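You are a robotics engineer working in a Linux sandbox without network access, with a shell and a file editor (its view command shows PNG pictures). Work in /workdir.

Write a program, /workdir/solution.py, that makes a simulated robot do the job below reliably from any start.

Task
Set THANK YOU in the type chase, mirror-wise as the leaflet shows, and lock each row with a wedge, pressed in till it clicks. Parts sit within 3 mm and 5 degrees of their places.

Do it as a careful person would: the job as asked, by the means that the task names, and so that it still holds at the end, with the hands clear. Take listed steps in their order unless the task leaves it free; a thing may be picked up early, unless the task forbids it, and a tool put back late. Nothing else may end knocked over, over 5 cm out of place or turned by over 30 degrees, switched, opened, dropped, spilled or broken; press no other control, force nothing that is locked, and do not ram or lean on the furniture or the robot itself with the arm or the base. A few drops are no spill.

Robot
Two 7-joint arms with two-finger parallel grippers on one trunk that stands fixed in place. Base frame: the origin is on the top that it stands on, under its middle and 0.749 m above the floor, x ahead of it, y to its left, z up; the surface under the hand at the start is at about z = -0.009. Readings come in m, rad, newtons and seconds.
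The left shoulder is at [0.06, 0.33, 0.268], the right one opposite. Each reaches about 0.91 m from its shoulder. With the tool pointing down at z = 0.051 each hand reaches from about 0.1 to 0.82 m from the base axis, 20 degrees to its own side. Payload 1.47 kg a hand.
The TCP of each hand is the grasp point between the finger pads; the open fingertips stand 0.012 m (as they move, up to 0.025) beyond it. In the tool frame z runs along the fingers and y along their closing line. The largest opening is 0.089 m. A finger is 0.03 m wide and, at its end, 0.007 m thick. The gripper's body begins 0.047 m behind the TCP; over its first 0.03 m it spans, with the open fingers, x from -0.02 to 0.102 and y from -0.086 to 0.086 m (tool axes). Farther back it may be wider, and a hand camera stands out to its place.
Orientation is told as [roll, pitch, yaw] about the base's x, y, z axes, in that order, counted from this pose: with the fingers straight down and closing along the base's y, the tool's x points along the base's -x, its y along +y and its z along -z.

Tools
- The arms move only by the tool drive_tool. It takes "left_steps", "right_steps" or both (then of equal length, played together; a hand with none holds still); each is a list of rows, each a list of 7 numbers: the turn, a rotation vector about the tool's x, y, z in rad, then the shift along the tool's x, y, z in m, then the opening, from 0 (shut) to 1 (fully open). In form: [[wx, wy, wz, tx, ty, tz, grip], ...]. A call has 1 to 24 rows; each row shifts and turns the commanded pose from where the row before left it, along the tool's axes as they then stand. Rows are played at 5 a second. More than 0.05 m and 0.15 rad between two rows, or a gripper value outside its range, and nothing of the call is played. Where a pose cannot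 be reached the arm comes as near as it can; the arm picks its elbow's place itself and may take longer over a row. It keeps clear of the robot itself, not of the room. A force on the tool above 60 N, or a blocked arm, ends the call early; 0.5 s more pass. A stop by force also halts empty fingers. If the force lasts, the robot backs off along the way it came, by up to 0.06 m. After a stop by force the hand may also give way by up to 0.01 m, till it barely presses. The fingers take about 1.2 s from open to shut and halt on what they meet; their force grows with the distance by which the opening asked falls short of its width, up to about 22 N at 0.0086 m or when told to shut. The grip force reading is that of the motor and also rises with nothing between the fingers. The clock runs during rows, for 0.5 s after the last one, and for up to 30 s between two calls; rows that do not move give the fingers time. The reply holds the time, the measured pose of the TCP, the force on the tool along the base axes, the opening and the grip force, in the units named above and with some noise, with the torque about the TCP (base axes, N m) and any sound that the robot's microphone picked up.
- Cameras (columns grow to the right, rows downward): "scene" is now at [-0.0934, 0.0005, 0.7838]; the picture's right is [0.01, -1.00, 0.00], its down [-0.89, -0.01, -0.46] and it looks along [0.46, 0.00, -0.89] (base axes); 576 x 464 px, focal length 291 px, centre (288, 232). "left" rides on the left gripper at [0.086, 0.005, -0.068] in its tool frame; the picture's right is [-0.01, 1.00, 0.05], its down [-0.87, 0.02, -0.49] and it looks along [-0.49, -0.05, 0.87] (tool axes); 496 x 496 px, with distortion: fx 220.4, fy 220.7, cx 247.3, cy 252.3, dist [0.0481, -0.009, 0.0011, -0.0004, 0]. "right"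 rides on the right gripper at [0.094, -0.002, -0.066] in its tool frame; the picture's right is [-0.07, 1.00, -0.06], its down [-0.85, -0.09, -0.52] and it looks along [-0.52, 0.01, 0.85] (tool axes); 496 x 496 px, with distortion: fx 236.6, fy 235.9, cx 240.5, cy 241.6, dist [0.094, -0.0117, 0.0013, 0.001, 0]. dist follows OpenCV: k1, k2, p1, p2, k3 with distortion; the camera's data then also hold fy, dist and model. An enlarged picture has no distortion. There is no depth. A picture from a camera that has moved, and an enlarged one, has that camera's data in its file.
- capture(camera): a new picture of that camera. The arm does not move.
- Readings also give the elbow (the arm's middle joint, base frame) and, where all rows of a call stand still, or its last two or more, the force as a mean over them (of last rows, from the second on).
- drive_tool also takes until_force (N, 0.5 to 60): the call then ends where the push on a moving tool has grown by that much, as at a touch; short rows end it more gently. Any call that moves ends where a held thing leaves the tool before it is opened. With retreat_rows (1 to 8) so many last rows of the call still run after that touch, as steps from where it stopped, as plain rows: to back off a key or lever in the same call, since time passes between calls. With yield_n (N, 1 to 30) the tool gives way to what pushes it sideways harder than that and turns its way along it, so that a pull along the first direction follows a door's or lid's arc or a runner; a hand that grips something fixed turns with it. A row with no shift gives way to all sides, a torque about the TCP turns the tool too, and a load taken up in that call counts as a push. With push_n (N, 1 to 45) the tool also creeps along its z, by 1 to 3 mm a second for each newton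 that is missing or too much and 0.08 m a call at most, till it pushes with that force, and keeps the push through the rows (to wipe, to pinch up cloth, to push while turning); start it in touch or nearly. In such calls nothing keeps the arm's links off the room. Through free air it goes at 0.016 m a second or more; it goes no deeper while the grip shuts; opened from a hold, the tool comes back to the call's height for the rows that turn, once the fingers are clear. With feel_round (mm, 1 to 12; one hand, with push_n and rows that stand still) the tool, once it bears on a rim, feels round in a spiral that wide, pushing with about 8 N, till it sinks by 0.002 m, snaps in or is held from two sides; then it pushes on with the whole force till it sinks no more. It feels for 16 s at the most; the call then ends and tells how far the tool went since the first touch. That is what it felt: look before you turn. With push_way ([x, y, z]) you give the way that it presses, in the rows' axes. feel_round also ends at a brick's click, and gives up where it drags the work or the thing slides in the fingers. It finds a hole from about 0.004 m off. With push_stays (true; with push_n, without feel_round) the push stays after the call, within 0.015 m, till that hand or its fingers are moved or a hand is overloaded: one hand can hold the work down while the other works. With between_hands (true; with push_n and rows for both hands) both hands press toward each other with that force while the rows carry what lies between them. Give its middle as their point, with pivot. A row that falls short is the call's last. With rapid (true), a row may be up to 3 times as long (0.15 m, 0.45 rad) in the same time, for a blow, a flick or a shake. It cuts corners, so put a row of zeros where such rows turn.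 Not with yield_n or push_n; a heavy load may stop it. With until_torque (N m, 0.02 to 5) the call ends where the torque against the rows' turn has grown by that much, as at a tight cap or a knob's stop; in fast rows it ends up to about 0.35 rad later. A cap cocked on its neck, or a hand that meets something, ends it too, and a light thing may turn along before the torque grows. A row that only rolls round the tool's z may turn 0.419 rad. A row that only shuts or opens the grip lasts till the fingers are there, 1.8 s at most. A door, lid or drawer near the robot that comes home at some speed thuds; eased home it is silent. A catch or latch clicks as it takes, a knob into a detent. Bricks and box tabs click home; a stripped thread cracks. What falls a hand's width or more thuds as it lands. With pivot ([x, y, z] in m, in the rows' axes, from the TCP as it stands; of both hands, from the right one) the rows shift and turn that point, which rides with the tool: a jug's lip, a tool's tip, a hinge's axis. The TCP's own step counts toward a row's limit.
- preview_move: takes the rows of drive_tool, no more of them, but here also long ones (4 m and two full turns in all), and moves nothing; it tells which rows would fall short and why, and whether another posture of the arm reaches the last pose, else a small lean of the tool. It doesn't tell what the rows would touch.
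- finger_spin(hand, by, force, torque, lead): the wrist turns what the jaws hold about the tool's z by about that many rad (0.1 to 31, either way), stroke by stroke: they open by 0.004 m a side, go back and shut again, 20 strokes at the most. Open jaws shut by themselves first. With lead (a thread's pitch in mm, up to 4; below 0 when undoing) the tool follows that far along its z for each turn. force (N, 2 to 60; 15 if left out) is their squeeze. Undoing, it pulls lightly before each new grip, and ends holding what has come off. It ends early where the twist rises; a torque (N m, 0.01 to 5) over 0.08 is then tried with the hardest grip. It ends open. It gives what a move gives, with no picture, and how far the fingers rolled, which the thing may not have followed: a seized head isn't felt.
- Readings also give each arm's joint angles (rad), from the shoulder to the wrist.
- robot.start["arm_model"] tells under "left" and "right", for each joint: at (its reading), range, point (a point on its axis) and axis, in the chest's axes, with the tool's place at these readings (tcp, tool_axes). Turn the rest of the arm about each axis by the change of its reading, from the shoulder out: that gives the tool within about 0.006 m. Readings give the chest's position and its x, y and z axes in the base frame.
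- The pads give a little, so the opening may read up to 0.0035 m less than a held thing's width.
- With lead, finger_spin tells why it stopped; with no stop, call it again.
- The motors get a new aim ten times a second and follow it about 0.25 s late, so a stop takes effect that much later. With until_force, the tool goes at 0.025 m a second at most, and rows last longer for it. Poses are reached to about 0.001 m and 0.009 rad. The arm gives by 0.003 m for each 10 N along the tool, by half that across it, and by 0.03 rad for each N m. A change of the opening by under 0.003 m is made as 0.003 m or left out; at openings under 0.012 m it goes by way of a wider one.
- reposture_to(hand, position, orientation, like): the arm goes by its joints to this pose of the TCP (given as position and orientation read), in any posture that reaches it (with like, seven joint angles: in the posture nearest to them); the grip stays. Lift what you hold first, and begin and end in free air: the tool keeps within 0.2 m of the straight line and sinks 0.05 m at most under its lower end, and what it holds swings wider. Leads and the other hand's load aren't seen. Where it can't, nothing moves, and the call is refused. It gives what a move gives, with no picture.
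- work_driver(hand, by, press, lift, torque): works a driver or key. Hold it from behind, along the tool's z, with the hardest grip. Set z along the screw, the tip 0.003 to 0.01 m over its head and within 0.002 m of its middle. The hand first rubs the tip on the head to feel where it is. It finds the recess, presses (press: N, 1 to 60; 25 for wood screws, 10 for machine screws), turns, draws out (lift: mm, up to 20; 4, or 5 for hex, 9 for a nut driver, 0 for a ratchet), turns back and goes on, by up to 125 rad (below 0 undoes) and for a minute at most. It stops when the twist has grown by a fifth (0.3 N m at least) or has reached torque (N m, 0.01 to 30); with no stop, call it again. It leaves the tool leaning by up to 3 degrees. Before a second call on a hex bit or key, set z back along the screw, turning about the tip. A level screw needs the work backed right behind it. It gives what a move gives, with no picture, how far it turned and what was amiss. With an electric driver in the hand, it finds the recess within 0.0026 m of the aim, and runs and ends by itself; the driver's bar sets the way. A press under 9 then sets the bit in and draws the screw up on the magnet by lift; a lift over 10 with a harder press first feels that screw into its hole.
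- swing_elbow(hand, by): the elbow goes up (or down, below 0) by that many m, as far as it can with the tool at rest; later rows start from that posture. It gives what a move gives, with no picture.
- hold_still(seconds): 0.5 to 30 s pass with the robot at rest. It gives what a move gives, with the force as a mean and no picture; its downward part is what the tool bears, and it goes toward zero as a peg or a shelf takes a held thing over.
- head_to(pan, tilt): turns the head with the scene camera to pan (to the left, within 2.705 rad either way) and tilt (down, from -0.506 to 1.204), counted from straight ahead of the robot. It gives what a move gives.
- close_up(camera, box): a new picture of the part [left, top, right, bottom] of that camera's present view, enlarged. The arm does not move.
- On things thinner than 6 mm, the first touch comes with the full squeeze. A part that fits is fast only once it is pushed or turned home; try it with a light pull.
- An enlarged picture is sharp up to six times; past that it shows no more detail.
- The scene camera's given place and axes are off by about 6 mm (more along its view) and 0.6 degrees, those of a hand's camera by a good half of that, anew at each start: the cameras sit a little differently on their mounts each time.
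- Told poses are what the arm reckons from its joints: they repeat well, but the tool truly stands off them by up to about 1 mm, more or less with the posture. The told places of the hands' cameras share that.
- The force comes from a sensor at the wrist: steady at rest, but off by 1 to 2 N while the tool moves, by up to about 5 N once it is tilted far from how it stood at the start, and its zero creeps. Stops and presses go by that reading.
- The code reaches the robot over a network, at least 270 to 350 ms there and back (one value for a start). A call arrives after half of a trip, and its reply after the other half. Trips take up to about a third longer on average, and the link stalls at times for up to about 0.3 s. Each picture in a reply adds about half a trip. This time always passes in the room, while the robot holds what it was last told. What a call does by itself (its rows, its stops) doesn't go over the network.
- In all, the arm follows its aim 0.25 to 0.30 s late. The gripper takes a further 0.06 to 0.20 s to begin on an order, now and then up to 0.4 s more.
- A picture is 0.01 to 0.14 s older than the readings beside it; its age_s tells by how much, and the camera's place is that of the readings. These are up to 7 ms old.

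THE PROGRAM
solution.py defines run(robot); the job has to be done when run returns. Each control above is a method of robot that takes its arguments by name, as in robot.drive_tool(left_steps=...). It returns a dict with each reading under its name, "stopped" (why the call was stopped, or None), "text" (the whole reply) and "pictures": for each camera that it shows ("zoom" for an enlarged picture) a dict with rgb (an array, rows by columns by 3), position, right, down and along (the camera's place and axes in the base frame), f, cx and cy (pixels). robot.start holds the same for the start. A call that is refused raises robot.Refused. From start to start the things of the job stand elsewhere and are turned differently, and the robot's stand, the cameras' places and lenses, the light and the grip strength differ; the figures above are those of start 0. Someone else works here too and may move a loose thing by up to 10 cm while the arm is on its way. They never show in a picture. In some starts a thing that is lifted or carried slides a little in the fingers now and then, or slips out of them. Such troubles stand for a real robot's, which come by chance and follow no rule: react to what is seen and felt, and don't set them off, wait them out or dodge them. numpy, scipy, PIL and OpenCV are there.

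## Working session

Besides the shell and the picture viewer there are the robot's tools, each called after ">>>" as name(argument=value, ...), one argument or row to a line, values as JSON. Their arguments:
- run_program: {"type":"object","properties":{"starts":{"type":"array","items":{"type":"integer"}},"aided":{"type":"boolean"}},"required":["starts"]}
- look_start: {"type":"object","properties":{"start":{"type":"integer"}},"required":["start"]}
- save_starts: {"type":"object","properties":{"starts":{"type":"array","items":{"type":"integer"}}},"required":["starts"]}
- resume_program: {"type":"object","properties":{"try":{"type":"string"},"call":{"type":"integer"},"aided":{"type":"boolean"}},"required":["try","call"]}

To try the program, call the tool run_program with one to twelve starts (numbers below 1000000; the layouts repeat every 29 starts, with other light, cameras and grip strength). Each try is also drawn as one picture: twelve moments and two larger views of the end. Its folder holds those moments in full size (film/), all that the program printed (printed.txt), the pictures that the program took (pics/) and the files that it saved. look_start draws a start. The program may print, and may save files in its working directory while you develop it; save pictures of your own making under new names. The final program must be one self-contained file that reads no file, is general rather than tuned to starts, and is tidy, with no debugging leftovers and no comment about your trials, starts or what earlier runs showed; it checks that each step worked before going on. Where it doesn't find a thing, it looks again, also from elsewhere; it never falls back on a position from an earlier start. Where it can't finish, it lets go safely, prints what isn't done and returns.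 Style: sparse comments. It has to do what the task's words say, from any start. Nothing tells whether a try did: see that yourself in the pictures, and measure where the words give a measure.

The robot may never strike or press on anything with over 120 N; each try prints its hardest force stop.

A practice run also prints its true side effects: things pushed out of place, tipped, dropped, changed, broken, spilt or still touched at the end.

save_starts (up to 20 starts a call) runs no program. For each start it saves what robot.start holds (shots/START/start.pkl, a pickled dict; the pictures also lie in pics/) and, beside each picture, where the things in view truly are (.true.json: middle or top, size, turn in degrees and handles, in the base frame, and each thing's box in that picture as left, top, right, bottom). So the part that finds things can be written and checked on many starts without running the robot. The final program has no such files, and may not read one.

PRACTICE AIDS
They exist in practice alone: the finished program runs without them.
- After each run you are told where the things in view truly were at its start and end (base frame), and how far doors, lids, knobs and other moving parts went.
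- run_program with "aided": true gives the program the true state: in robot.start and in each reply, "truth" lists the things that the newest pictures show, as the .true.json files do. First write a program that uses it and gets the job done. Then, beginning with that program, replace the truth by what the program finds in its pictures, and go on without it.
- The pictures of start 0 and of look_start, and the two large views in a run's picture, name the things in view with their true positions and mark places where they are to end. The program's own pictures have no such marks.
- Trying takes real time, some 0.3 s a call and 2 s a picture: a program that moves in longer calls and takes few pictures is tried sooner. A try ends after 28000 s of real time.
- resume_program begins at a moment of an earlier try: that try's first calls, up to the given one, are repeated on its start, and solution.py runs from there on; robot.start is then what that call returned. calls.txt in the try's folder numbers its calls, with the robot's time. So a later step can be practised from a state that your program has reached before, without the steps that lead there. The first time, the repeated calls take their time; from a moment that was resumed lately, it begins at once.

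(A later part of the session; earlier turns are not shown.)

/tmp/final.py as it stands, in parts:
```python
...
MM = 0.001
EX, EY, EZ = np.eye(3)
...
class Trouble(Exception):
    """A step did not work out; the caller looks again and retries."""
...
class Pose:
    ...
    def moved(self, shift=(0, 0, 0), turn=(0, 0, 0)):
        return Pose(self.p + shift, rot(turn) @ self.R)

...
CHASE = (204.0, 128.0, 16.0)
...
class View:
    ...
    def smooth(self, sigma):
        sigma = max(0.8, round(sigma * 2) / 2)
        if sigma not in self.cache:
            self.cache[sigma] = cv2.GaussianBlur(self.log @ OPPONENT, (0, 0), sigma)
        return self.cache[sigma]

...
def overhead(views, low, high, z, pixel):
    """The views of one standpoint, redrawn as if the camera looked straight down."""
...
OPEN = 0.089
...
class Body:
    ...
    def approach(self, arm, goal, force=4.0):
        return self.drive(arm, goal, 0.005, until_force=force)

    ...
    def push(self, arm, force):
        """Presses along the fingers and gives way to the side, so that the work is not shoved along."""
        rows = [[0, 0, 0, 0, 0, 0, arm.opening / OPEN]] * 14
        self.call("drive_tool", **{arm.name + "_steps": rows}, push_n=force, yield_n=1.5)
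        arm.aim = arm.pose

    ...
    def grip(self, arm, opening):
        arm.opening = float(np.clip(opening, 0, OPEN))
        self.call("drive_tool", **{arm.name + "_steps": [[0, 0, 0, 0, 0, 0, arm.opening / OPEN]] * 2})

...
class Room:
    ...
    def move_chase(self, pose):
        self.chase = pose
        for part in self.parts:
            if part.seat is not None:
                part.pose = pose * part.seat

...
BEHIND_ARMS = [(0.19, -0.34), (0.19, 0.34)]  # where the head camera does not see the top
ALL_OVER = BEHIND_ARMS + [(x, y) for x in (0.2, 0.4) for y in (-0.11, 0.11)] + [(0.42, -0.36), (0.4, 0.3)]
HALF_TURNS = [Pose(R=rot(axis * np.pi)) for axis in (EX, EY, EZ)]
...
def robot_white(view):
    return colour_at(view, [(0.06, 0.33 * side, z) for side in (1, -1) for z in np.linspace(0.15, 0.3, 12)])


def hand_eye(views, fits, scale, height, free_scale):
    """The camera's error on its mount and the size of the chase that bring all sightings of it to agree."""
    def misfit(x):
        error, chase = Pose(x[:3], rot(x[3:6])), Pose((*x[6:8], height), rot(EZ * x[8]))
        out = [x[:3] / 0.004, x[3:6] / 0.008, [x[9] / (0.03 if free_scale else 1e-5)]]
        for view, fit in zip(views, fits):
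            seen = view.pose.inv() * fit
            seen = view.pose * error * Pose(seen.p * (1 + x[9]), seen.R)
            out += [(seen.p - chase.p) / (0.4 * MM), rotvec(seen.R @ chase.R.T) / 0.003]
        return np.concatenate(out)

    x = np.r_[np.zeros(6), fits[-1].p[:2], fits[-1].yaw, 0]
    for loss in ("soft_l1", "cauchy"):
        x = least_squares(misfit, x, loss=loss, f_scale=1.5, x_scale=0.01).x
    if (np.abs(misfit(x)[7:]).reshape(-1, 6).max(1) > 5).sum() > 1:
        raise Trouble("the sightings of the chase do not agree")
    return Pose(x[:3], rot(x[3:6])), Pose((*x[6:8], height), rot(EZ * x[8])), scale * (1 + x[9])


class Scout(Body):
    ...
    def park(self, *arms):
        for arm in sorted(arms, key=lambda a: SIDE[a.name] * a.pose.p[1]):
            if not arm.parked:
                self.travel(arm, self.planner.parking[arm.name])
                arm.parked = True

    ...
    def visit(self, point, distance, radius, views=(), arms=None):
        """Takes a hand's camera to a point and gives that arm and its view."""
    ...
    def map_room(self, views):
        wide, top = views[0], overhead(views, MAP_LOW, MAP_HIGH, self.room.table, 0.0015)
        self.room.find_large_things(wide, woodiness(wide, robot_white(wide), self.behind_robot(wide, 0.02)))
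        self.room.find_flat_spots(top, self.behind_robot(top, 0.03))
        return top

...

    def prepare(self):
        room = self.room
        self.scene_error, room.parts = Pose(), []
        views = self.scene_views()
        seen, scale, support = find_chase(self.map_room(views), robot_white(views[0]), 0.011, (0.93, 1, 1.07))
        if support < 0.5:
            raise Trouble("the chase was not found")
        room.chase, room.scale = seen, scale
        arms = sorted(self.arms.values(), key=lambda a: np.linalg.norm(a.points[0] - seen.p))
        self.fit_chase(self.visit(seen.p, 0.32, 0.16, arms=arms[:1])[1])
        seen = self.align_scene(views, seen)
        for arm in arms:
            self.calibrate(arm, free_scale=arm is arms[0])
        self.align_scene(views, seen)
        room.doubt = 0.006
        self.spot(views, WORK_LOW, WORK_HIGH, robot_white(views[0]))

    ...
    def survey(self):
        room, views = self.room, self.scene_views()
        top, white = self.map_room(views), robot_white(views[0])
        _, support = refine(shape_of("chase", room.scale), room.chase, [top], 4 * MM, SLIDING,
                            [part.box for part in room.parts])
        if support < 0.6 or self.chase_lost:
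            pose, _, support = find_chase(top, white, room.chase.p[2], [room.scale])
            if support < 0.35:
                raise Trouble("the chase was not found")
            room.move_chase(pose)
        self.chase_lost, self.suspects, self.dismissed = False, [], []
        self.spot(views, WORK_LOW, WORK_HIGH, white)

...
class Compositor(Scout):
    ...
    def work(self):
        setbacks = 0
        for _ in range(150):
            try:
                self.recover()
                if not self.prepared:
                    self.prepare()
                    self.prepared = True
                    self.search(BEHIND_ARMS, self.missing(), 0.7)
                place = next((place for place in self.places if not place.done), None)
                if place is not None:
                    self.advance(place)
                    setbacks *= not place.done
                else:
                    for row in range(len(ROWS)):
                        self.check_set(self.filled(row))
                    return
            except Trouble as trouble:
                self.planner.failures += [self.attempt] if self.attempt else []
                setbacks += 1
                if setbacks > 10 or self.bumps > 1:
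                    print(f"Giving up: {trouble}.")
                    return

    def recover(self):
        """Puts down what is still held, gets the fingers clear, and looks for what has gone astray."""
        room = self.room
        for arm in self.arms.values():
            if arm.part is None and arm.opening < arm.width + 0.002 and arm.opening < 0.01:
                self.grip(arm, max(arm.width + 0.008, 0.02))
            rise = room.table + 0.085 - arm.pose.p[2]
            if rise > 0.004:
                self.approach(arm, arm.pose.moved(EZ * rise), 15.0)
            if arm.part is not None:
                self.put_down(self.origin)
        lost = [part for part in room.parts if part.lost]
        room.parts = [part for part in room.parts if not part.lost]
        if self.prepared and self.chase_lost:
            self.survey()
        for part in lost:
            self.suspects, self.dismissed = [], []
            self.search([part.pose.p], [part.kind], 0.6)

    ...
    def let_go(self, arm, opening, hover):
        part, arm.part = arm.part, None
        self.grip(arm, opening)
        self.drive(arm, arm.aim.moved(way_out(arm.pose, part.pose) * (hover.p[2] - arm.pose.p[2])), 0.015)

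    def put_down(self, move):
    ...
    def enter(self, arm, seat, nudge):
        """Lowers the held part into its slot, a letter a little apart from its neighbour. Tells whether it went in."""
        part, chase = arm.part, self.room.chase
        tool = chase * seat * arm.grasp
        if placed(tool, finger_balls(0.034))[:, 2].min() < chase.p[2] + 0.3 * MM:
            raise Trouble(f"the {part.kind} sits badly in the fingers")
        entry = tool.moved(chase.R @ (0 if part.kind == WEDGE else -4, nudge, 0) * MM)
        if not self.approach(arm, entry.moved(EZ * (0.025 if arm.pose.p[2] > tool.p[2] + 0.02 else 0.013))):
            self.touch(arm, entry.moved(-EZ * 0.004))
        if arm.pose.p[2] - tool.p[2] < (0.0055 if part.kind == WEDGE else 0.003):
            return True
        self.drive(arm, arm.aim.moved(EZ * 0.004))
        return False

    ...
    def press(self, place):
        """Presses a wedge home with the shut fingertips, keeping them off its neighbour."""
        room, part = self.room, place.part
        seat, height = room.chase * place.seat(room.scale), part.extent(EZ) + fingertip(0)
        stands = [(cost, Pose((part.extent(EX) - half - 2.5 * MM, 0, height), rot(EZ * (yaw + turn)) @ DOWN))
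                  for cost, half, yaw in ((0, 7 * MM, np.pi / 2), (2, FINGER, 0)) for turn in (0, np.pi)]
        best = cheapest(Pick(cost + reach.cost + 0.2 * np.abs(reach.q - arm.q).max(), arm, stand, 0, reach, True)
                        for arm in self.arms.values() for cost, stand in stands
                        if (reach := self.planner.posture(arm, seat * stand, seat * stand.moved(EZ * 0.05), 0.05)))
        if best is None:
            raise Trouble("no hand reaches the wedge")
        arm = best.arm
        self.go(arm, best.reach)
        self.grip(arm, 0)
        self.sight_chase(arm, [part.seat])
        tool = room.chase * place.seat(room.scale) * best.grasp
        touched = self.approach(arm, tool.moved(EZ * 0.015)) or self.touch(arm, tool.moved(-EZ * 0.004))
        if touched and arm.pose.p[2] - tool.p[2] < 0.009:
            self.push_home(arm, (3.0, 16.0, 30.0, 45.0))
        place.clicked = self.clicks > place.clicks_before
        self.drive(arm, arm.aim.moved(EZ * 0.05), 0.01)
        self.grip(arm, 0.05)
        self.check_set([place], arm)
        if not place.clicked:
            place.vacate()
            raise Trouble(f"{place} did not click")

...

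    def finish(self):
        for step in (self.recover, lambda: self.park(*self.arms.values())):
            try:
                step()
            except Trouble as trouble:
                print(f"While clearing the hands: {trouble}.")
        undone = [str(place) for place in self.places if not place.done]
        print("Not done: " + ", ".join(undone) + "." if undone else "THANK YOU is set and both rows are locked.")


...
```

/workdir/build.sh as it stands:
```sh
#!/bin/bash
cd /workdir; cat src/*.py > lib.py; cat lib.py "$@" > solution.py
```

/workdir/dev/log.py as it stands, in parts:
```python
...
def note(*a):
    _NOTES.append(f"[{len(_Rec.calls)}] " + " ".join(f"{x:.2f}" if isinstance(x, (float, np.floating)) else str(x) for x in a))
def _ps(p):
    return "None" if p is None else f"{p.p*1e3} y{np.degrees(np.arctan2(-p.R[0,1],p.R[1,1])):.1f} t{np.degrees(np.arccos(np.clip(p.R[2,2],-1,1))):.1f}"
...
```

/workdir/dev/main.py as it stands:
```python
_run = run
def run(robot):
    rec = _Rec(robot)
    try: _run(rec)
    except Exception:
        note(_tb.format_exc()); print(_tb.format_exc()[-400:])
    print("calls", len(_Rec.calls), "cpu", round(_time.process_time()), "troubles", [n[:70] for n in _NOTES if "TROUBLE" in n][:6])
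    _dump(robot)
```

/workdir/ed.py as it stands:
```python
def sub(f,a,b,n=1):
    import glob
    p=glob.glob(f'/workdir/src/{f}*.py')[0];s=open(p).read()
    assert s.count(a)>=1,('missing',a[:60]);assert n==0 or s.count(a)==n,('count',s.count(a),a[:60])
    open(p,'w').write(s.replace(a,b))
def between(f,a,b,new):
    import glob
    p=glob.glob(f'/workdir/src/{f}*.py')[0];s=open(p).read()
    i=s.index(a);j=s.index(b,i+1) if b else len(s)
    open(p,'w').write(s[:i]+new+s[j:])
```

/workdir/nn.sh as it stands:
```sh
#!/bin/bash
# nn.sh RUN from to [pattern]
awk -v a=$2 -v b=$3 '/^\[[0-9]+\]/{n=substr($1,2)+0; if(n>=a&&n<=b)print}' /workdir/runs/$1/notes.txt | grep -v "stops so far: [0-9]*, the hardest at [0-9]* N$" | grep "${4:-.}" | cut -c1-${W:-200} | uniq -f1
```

```bash
cd /workdir && cat > /tmp/e.py <<'EOF'
from ed import *
sub('i','''(3.0, 16.0, 30.0, 45.0)''','''(2.0, 5.0, 9.0, 14.0, 20.0, 27.0, 36.0, 45.0)''')
sub('e','''arm.opening / OPEN]] * 14
''','''arm.opening / OPEN]] * 10
''')
sub('i','''< chase.p[2] + 0.3 * MM:''','''< chase.p[2] - 0.3 * MM:''')
sub('h','''    def prepare(self):
''','''    def seek_chase(self, views, z, scales, least):
        """The chase's pose and scale, from the head camera's views or, failing that, from the hands' cameras."""
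        pose, scale, support = find_chase(self.map_room(views), robot_white(views[0]), z, scales)
        note("chase sought", _ps(pose), scale * 204, support)  #D
        if support > least:
            return pose, scale
        for point in np.array(MIDDLE):
            with contextlib.suppress(Unreachable):
                top = overhead([self.visit(np.r_[point, z], 0.33, 0.24)[1]], point - 0.22, point + 0.22, z, 0.0015)
                pose, scale, support = find_chase(top, guessed_white(top), z, scales)
                note("chase sought by hand", _ps(pose), scale * 204, support)  #D
                if support > least + 0.15:
                    return pose, scale
        raise Trouble("the chase was not found")

    def prepare(self):
''')
between('h','''        seen, scale, support = find_chase(self.map_room(views), robot_white(views[0]), 0.011''','''        arms = sorted(self.arms.values(), key=lambda a: np.linalg.norm(a.points[0] - seen.p))''','''        seen, room.scale = self.seek_chase(views, room.table + CHASE[2] * MM, (0.93, 1, 1.07), 0.5)
        room.chase = seen
''')
between('h','''            pose, _, support = find_chase(top, white, room.chase.p[2], [room.scale])''','''        self.chase_lost, self.suspects''','''            room.move_chase(self.seek_chase(views, room.chase.p[2], [room.scale], 0.35)[0])
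''')
sub('h','''ALL_OVER = BEHIND_ARMS + [(x, y) for x in (0.2, 0.4) for y in (-0.11, 0.11)] + [(0.42, -0.36), (0.4, 0.3)]''',
'''MIDDLE = [(x, y) for x in (0.2, 0.4) for y in (-0.11, 0.11)]
ALL_OVER = BEHIND_ARMS + MIDDLE + [(0.42, -0.36), (0.4, 0.3)]''')
sub('h','''def hand_eye(''','''def guessed_white(view):
    """As bright as the lightest part of a view, with the cast of its least yellow part."""
    colours = view.smooth(1.5)[view.valid]
    grey = colours[colours[:, 2] <= np.percentile(colours[:, 2], 10)]
    return np.r_[np.percentile(colours[:, 0], 95), np.median(grey[:, 1:], axis=0)]


def hand_eye(''')
between('i','''    def finish(self):''',None,'''    def release(self):
        """Lowers what is still held straight down till it bears, and lets go of it."""
        for arm in self.arms.values():
            if arm.part is not None:
                above = arm.aim
                self.approach(arm, above.moved(EZ * (self.room.table - above.p[2])))
                self.let_go(arm, arm.width + 0.012, above)

    def finish(self):
        for step in (self.clear_hands, self.release, lambda: self.park(*self.arms.values())):
            try:
                step()
            except Trouble as trouble:
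                print(f"While clearing the hands: {trouble}.")
        undone = [str(place) for place in self.places if not place.done]
        print("Not done: " + ", ".join(undone) + "." if undone else "THANK YOU is set and both rows are locked.")


def run(robot):
    compositor = Compositor(robot)
    try:
        compositor.work()
    finally:
        compositor.finish()
''')
between('i','''    def recover(self):''','''        lost = [part for part in room.parts if part.lost]''','''    def clear_hands(self):
        """Lifts the fingers off the work and takes what is still held back to where it lay."""
        for arm in self.arms.values():
            if arm.part is None and arm.opening < min(arm.width + 0.002, 0.01):
                self.grip(arm, max(arm.width + 0.008, 0.02))
            rise = self.room.table + 0.085 - arm.pose.p[2]
            if rise > 0.004:
                self.approach(arm, arm.pose.moved(EZ * rise), 15.0)
            if arm.part is not None:
                self.put_down(self.origin)

    def recover(self):
        """Looks for what has gone astray."""
        room = self.room
''')
sub('i','''                self.recover()
                if not self.prepared''','''                self.clear_hands()
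                self.recover()
                if not self.prepared''')
sub('i','''            except Trouble as trouble:
                note("TROUBLE", trouble)  #D''','''            except (Trouble, np.linalg.LinAlgError, cv2.error) as trouble:
                note("TROUBLE", trouble)  #D''')
EOF
PYTHONPATH=. python3 /tmp/e.py; cat src/*.py | grep -v '#D$' > /tmp/final.py; python3 lint.py /tmp/final.py
cat > dev/blind.py <<'EOF'
_fc, _n = find_chase, [0]
def find_chase(*a):
    _n[0] += 1
    return (None, 1.0, 0.0) if _n[0] == 1 else _fc(*a)
EOF
./build.sh dev/log.py dev/blind.py dev/main.py
```

```text
unused attrs set()
long []
```

>>> run_program(
  starts=[107,59,95,100],
  aided=true,
)

```text
start 107: the program ran to its end; ended at 873 s after 430 calls; force stops 0; side effects: none; picture: runs/022_start107/film.png
truly, at the start (base frame, m): type chase middle [0.268, -0.083, 0.001], turned -24.0 degrees; letter t block middle [0.307, -0.264, 0.013], turned -129.0 degrees; letter h block middle [0.208, 0.107, 0.013], turned 119.0 degrees; letter n block middle [0.261, -0.237, 0.013], turned -158.0 degrees; letter k block middle [0.374, 0.147, 0.013], turned -46.0 degrees; letter y block middle [0.347, 0.063, 0.013], turned -176.0 degrees; letter o block middle [0.292, 0.168, 0.013], turned 95.0 degrees; letter u block middle [0.347, -0.401, 0.013], turned -61.0 degrees; locking wedge middle [0.252, 0.082, 0.008], turned 166.0 degrees; locking wedge middle [0.159, -0.234, 0.0], turned -162.0 degrees; type leaflet middle [0.522, -0.168, 0.126], turned -96.0 degrees; left type board middle [0.292, 0.141, -0.003], turned -95.0 degrees; right type board middle [0.251, -0.333, -0.003], turned -78.0 degrees
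truly, at the end (base frame, m): type chase middle [0.268, -0.083, 0.001], turned -24.0 degrees; letter t block middle [0.343, -0.085, 0.011], turned -24.0 degrees; letter h block middle [0.318, -0.074, 0.011], turned 156.0 degrees; letter a block middle [0.29, -0.062, 0.011], turned -24.0 degrees; letter n block middle [0.262, -0.048, 0.011], turned 156.0 degrees; letter k block middle [0.233, -0.036, 0.011], turned -24.0 degrees; letter y block middle [0.287, -0.122, 0.011], turned -24.0 degrees; letter o block middle [0.259, -0.11, 0.011], turned -24.0 degrees; letter u block middle [0.236, -0.099, 0.011], turned -24.0 degrees; locking wedge middle [0.212, -0.026, 0.01], turned 155.0 degrees; locking wedge middle [0.217, -0.091, 0.01], turned -25.0 degrees; yellow star t-shirt middle [0.4, 0.375, 0.029], its own corners (two of the hem, then the upper outer ends) [[0.399, 0.296, -0.001], [0.396, 0.368, -0.002], [0.501, 0.418, -0.002], [0.32, 0.325, -0.002]], the middle of its top edge [0.428, 0.458, 0.002], 21% lying open; shirt basket middle [0.409, 0.372, 0.034], turned -4.0 degrees; right type board middle [0.251, -0.333, -0.003], turned -78.0 degrees; type leaflet middle [0.522, -0.168, 0.126], turned -96.0 degrees; left type board middle [0.292, 0.141, -0.003], turned -95.0 degrees
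THANK YOU is set and both rows are locked.
calls 430 cpu 57 troubles ['[200] TROUBLE the fingers did not close on the K', '[206] TROUBLE the K is not where it was', '[354] TROUBLE the fingers met something on the way to the wedge']

start 59: the program ran to its end; ended at 12 s after 4 calls; force stops 0; side effects: none; picture: runs/022_start59/film.png
truly, at the start (base frame, m): type chase middle [0.255, 0.046, 0.0], turned 133.0 degrees; letter t block middle [0.212, -0.081, 0.008], turned -120.0 degrees; letter h block middle [0.236, 0.28, 0.012], turned -29.0 degrees; letter a block middle [0.219, -0.259, 0.012], turned -141.0 degrees; letter n block middle [0.181, 0.273, 0.012], turned -1.0 degrees; letter k block middle [0.32, -0.105, 0.009], turned -30.0 degrees; letter y block middle [0.393, 0.254, 0.012], turned -146.0 degrees; letter o block middle [0.1, -0.208, 0.012], turned 158.0 degrees; letter u block middle [0.296, 0.355, 0.012], turned -103.0 degrees; locking wedge middle [0.258, 0.194, 0.001], turned -100.0 degrees; locking wedge middle [0.162, -0.276, -0.001], turned 73.0 degrees; yellow star t-shirt middle [0.444, 0.502, 0.028], its own corners (two of the hem, then the upper outer ends) [[0.434, 0.424, -0.002], [0.439, 0.496, -0.002], [0.55, 0.532, -0.003], [0.358, 0.463, -0.003]], the middle of its top edge [0.482, 0.58, 0.001], 20% lying open; type leaflet middle [0.516, 0.039, 0.125], turned -99.0 degrees; shirt basket middle [0.453, 0.498, 0.037], turned -11.0 degrees; left type board middle [0.294, 0.287, -0.004], turned -104.0 degrees; mailer leaflet middle [0.462, 0.871, 0.145], turned -101.0 degrees
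truly, at the end (base frame, m): type chase middle [0.255, 0.046, 0.0], turned 133.0 degrees; letter t block middle [0.212, -0.081, 0.008], turned -120.0 degrees; letter h block middle [0.236, 0.28, 0.012], turned -29.0 degrees; letter a block middle [0.219, -0.259, 0.012], turned -141.0 degrees; letter n block middle [0.181, 0.273, 0.012], turned -1.0 degrees; letter k block middle [0.32, -0.105, 0.009], turned -30.0 degrees; letter y block middle [0.393, 0.254, 0.012], turned -146.0 degrees; letter o block middle [0.1, -0.208, 0.012], turned 158.0 degrees; letter u block middle [0.296, 0.355, 0.012], turned -103.0 degrees; locking wedge middle [0.258, 0.194, 0.001], turned -100.0 degrees; locking wedge middle [0.162, -0.276, -0.001], turned 73.0 degrees; left type board middle [0.294, 0.287, -0.004], turned -104.0 degrees; yellow star t-shirt middle [0.444, 0.502, 0.028], its own corners (two of the hem, then the upper outer ends) [[0.434, 0.424, -0.002], [0.439, 0.496, -0.002], [0.55, 0.532, -0.003], [0.358, 0.463, -0.003]], the middle of its top edge [0.482, 0.58, 0.001], 20% lying open; shirt basket middle [0.453, 0.498, 0.037], turned -11.0 degrees; right type board middle [0.212, -0.185, -0.004], turned -101.0 degrees; type leaflet middle [0.516, 0.039, 0.125], turned -99.0 degrees
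Giving up: the right arm did not arrive: stopped (right hand): the arm was blocked; the commanded pose is now the measured one.
Not done: the T of THANK, the H of THANK, the A of THANK, the N of THANK, the K of THANK, the wedge of THANK, the Y of YOU, the O of YOU, the U of YOU, the wedge of YOU.
calls 4 cpu 1 troubles ['[1] TROUBLE the right arm did not arrive: stopped (right hand): the ar', '[2] TROUBLE the right arm did not arrive: stopped (right hand): the ar']

start 95: the program ran to its end; ended at 699 s after 366 calls; force stops 0; side effects: none; picture: runs/022_start95/film.png
truly, at the start (base frame, m): type chase middle [0.267, -0.154, 0.004], turned 0.0 degrees; letter t block middle [0.342, -0.316, 0.015], turned 72.0 degrees; letter h block middle [0.374, -0.41, 0.015], turned -9.0 degrees; letter a block middle [0.26, -0.431, 0.015], turned -66.0 degrees; letter n block middle [0.45, 0.08, 0.015], turned -148.0 degrees; letter k block middle [0.339, 0.128, 0.015], turned -127.0 degrees; letter y block middle [0.509, 0.148, 0.012], turned -146.0 degrees; letter o block middle [0.28, -0.288, 0.015], turned -177.0 degrees; letter u block middle [0.299, 0.0, 0.015], turned 102.0 degrees; locking wedge middle [0.41, 0.139, 0.01], turned 161.0 degrees; locking wedge middle [0.249, -0.274, 0.01], turned 148.0 degrees; type leaflet middle [0.574, -0.222, 0.128], turned -101.0 degrees; right type board middle [0.309, -0.376, -0.001], turned -102.0 degrees; left type board middle [0.377, 0.074, -0.001], turned -104.0 degrees; yellow star t-shirt middle [0.509, 0.308, 0.031], its own corners (two of the hem, then the upper outer ends) [[0.5, 0.229, 0.001], [0.504, 0.302, 0.001], [0.614, 0.34, 0.0], [0.424, 0.267, 0.0]], the middle of its top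 edge [0.545, 0.387, 0.004], 20% lying open; shirt basket middle [0.517, 0.303, 0.04], turned -10.0 degrees
truly, at the end (base frame, m): type chase middle [0.267, -0.154, 0.004], turned 0.0 degrees; letter t block middle [0.339, -0.124, 0.014], turned 0.0 degrees; letter h block middle [0.31, -0.124, 0.014], turned 0.0 degrees; letter a block middle [0.278, -0.124, 0.014], turned 0.0 degrees; letter n block middle [0.246, -0.125, 0.014], turned -180.0 degrees; letter k block middle [0.213, -0.124, 0.014], turned 0.0 degrees; letter y block middle [0.301, -0.184, 0.014], turned 0.0 degrees; letter o block middle [0.27, -0.184, 0.014], turned 0.0 degrees; letter u block middle [0.244, -0.184, 0.014], turned 0.0 degrees; locking wedge middle [0.222, -0.184, 0.012], turned -180.0 degrees; locking wedge middle [0.188, -0.124, 0.012], turned -180.0 degrees; right type board middle [0.309, -0.376, -0.001], turned -102.0 degrees; yellow star t-shirt middle [0.509, 0.308, 0.031], its own corners (two of the hem, then the upper outer ends) [[0.5, 0.229, 0.001], [0.504, 0.302, 0.001], [0.614, 0.34, 0.0], [0.424, 0.267, 0.0]], the middle of its top edge [0.545, 0.387, 0.004], 20% lying open; shirt basket middle [0.517, 0.303, 0.04], turned -10.0 degrees; type leaflet middle [0.579, -0.221, 0.128], turned -102.0 degrees; mailer leaflet middle [0.518, 0.676, 0.148], turned -100.0 degrees
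THANK YOU is set and both rows are locked.
calls 366 cpu 38 troubles ['[223] TROUBLE the wedge is not in the fingers']

start 100: the program ran to its end; ended at 730 s after 377 calls; force stops 0; side effects: none; picture: runs/022_start100/film.png
truly, at the start (base frame, m): type chase middle [0.183, -0.101, 0.0], turned 0.0 degrees; letter t block middle [0.403, -0.196, 0.004], turned -38.0 degrees; letter h block middle [0.337, 0.108, 0.012], turned 43.0 degrees; letter a block middle [0.31, -0.41, 0.009], turned -169.0 degrees; letter n block middle [0.319, -0.36, 0.012], turned 102.0 degrees; letter k block middle [0.173, 0.184, 0.012], turned 5.0 degrees; letter y block middle [0.367, -0.292, 0.012], turned 47.0 degrees; letter o block middle [0.272, 0.219, 0.012], turned -56.0 degrees; letter u block middle [0.151, 0.11, 0.012], turned -14.0 degrees; locking wedge middle [0.327, 0.236, 0.008], turned 84.0 degrees; locking wedge middle [0.301, -0.224, 0.007], turned 91.0 degrees; type leaflet middle [0.523, -0.052, 0.125], turned -82.0 degrees; right type board middle [0.319, -0.311, -0.003], turned -89.0 degrees; left type board middle [0.243, 0.157, -0.003], turned -91.0 degrees
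truly, at the end (base frame, m): type chase middle [0.183, -0.101, 0.0], turned 0.0 degrees; letter t block middle [0.251, -0.073, 0.01], turned 0.0 degrees; letter h block middle [0.224, -0.073, 0.01], turned 0.0 degrees; letter a block middle [0.194, -0.073, 0.01], turned 0.0 degrees; letter n block middle [0.164, -0.074, 0.01], turned 180.0 degrees; letter k block middle [0.133, -0.074, 0.01], turned 0.0 degrees; letter y block middle [0.215, -0.13, 0.01], turned 0.0 degrees; letter o block middle [0.186, -0.13, 0.01], turned -180.0 degrees; letter u block middle [0.162, -0.13, 0.01], turned 0.0 degrees; locking wedge middle [0.141, -0.13, 0.009], turned -180.0 degrees; locking wedge middle [0.109, -0.073, 0.009], turned 180.0 degrees; yellow star t-shirt middle [0.29, 0.411, 0.028], its own corners (two of the hem, then the upper outer ends) [[0.307, 0.334, -0.002], [0.288, 0.404, -0.003], [0.38, 0.475, -0.003], [0.223, 0.345, -0.003]], the middle of its top edge [0.3, 0.498, 0.001], 21% lying open; shirt basket middle [0.3, 0.41, 0.033], turned 9.0 degrees; right type board middle [0.319, -0.311, -0.003], turned -89.0 degrees; left type board middle [0.243, 0.157, -0.003], turned -91.0 degrees; type leaflet middle [0.523, -0.052, 0.125], turned -82.0 degrees
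THANK YOU is set and both rows are locked.
calls 377 cpu 28 troubles ['[149] TROUBLE the fingers did not close on the N', '[153] TROUBLE the N is not where it was']
```

```bash
cd /workdir && ls && wc -l src/*.py && python3 cc.py 022_start59 1-4 ; W=200 ./nn.sh 022_start59 0 40
```

```text
base.py
build.sh
cc.py
cm.py
dev
devlib.py
dv.py
e1.py
e2.py
ed.py
fin.py
hs.py
lib.py
lint.py
mont.py
mv.py
nn.sh
pics
pp.py
pr.py
probeD.pkl
replay.py
runs
sc.py
shots
solution.py
src
src_v1
src_v2
src_v3
start0
t1.py
t2.py
t3.py
t4.py
t5.py
t6.py
t7.py
t8.py
t9.py
t_plan.py
t_survey.py
v1.png
    97 src/a_head.py
   131 src/b_shapes.py
   194 src/c_vision.py
   182 src/d_find.py
   274 src/e_arm.py
   173 src/f_room.py
   312 src/g_plan.py
   373 src/h_scout.py
   308 src/i_job.py
  2044 total
1 repos right [ 0.32 -0.38  0.25] like [-0.19 -0.75  0.    2.61  0.    1.29 -0.19] -> [467.7 -39.1 304.7] F [0.1, 0.0, 0.0] w88.8 STOP
2 repos right [ 0.32 -0.38  0.25] like [-0.19 -0.75  0.    2.61  0.    1.29 -0.19] -> [464.1 -57.3 290. ] F [0.1, 0.1, 0.0] w88.8 STOP
3 repos right [ 0.32 -0.38  0.25] like [-0.19 -0.75  0.    2.61  0.    1.29 -0.19] -> [ 319.9 -380.   250.3] F [0.0, 0.0, -0.4] w88.8
4 repos left [0.32 0.38 0.25] like [-0.19 -0.75  0.    2.61 -0.    1.29 -0.19] -> [319.9 380.5 249.8] F [0.2, 0.3, 0.1] w88.8
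[0] outline [416.76  53.52  -5.  ] y-98.5 t0.0 0.62
[0] outline [275.9  424.35  -5.  ] y-100.8 t0.0 0.29
[0] outline [ 222.22 -549.63   -5.  ] y-100.5 t0.0 0.27
[1] reposture_to 1.90 the right forearm leant on something, up to 31 N | stopped (right hand): the arm was blocked; the commanded pose is now the measured one
[1] TROUBLE the right arm did not arrive: stopped (right hand): the arm was blocked; the commanded pose is now the measured one
[2] reposture_to 4.20 the right forearm leant on something, up to 40 N | stopped (right hand): the arm was blocked; the commanded pose is now the measured one
[2] TROUBLE the right arm did not arrive: stopped (right hand): the arm was blocked; the commanded pose is now the measured one
```

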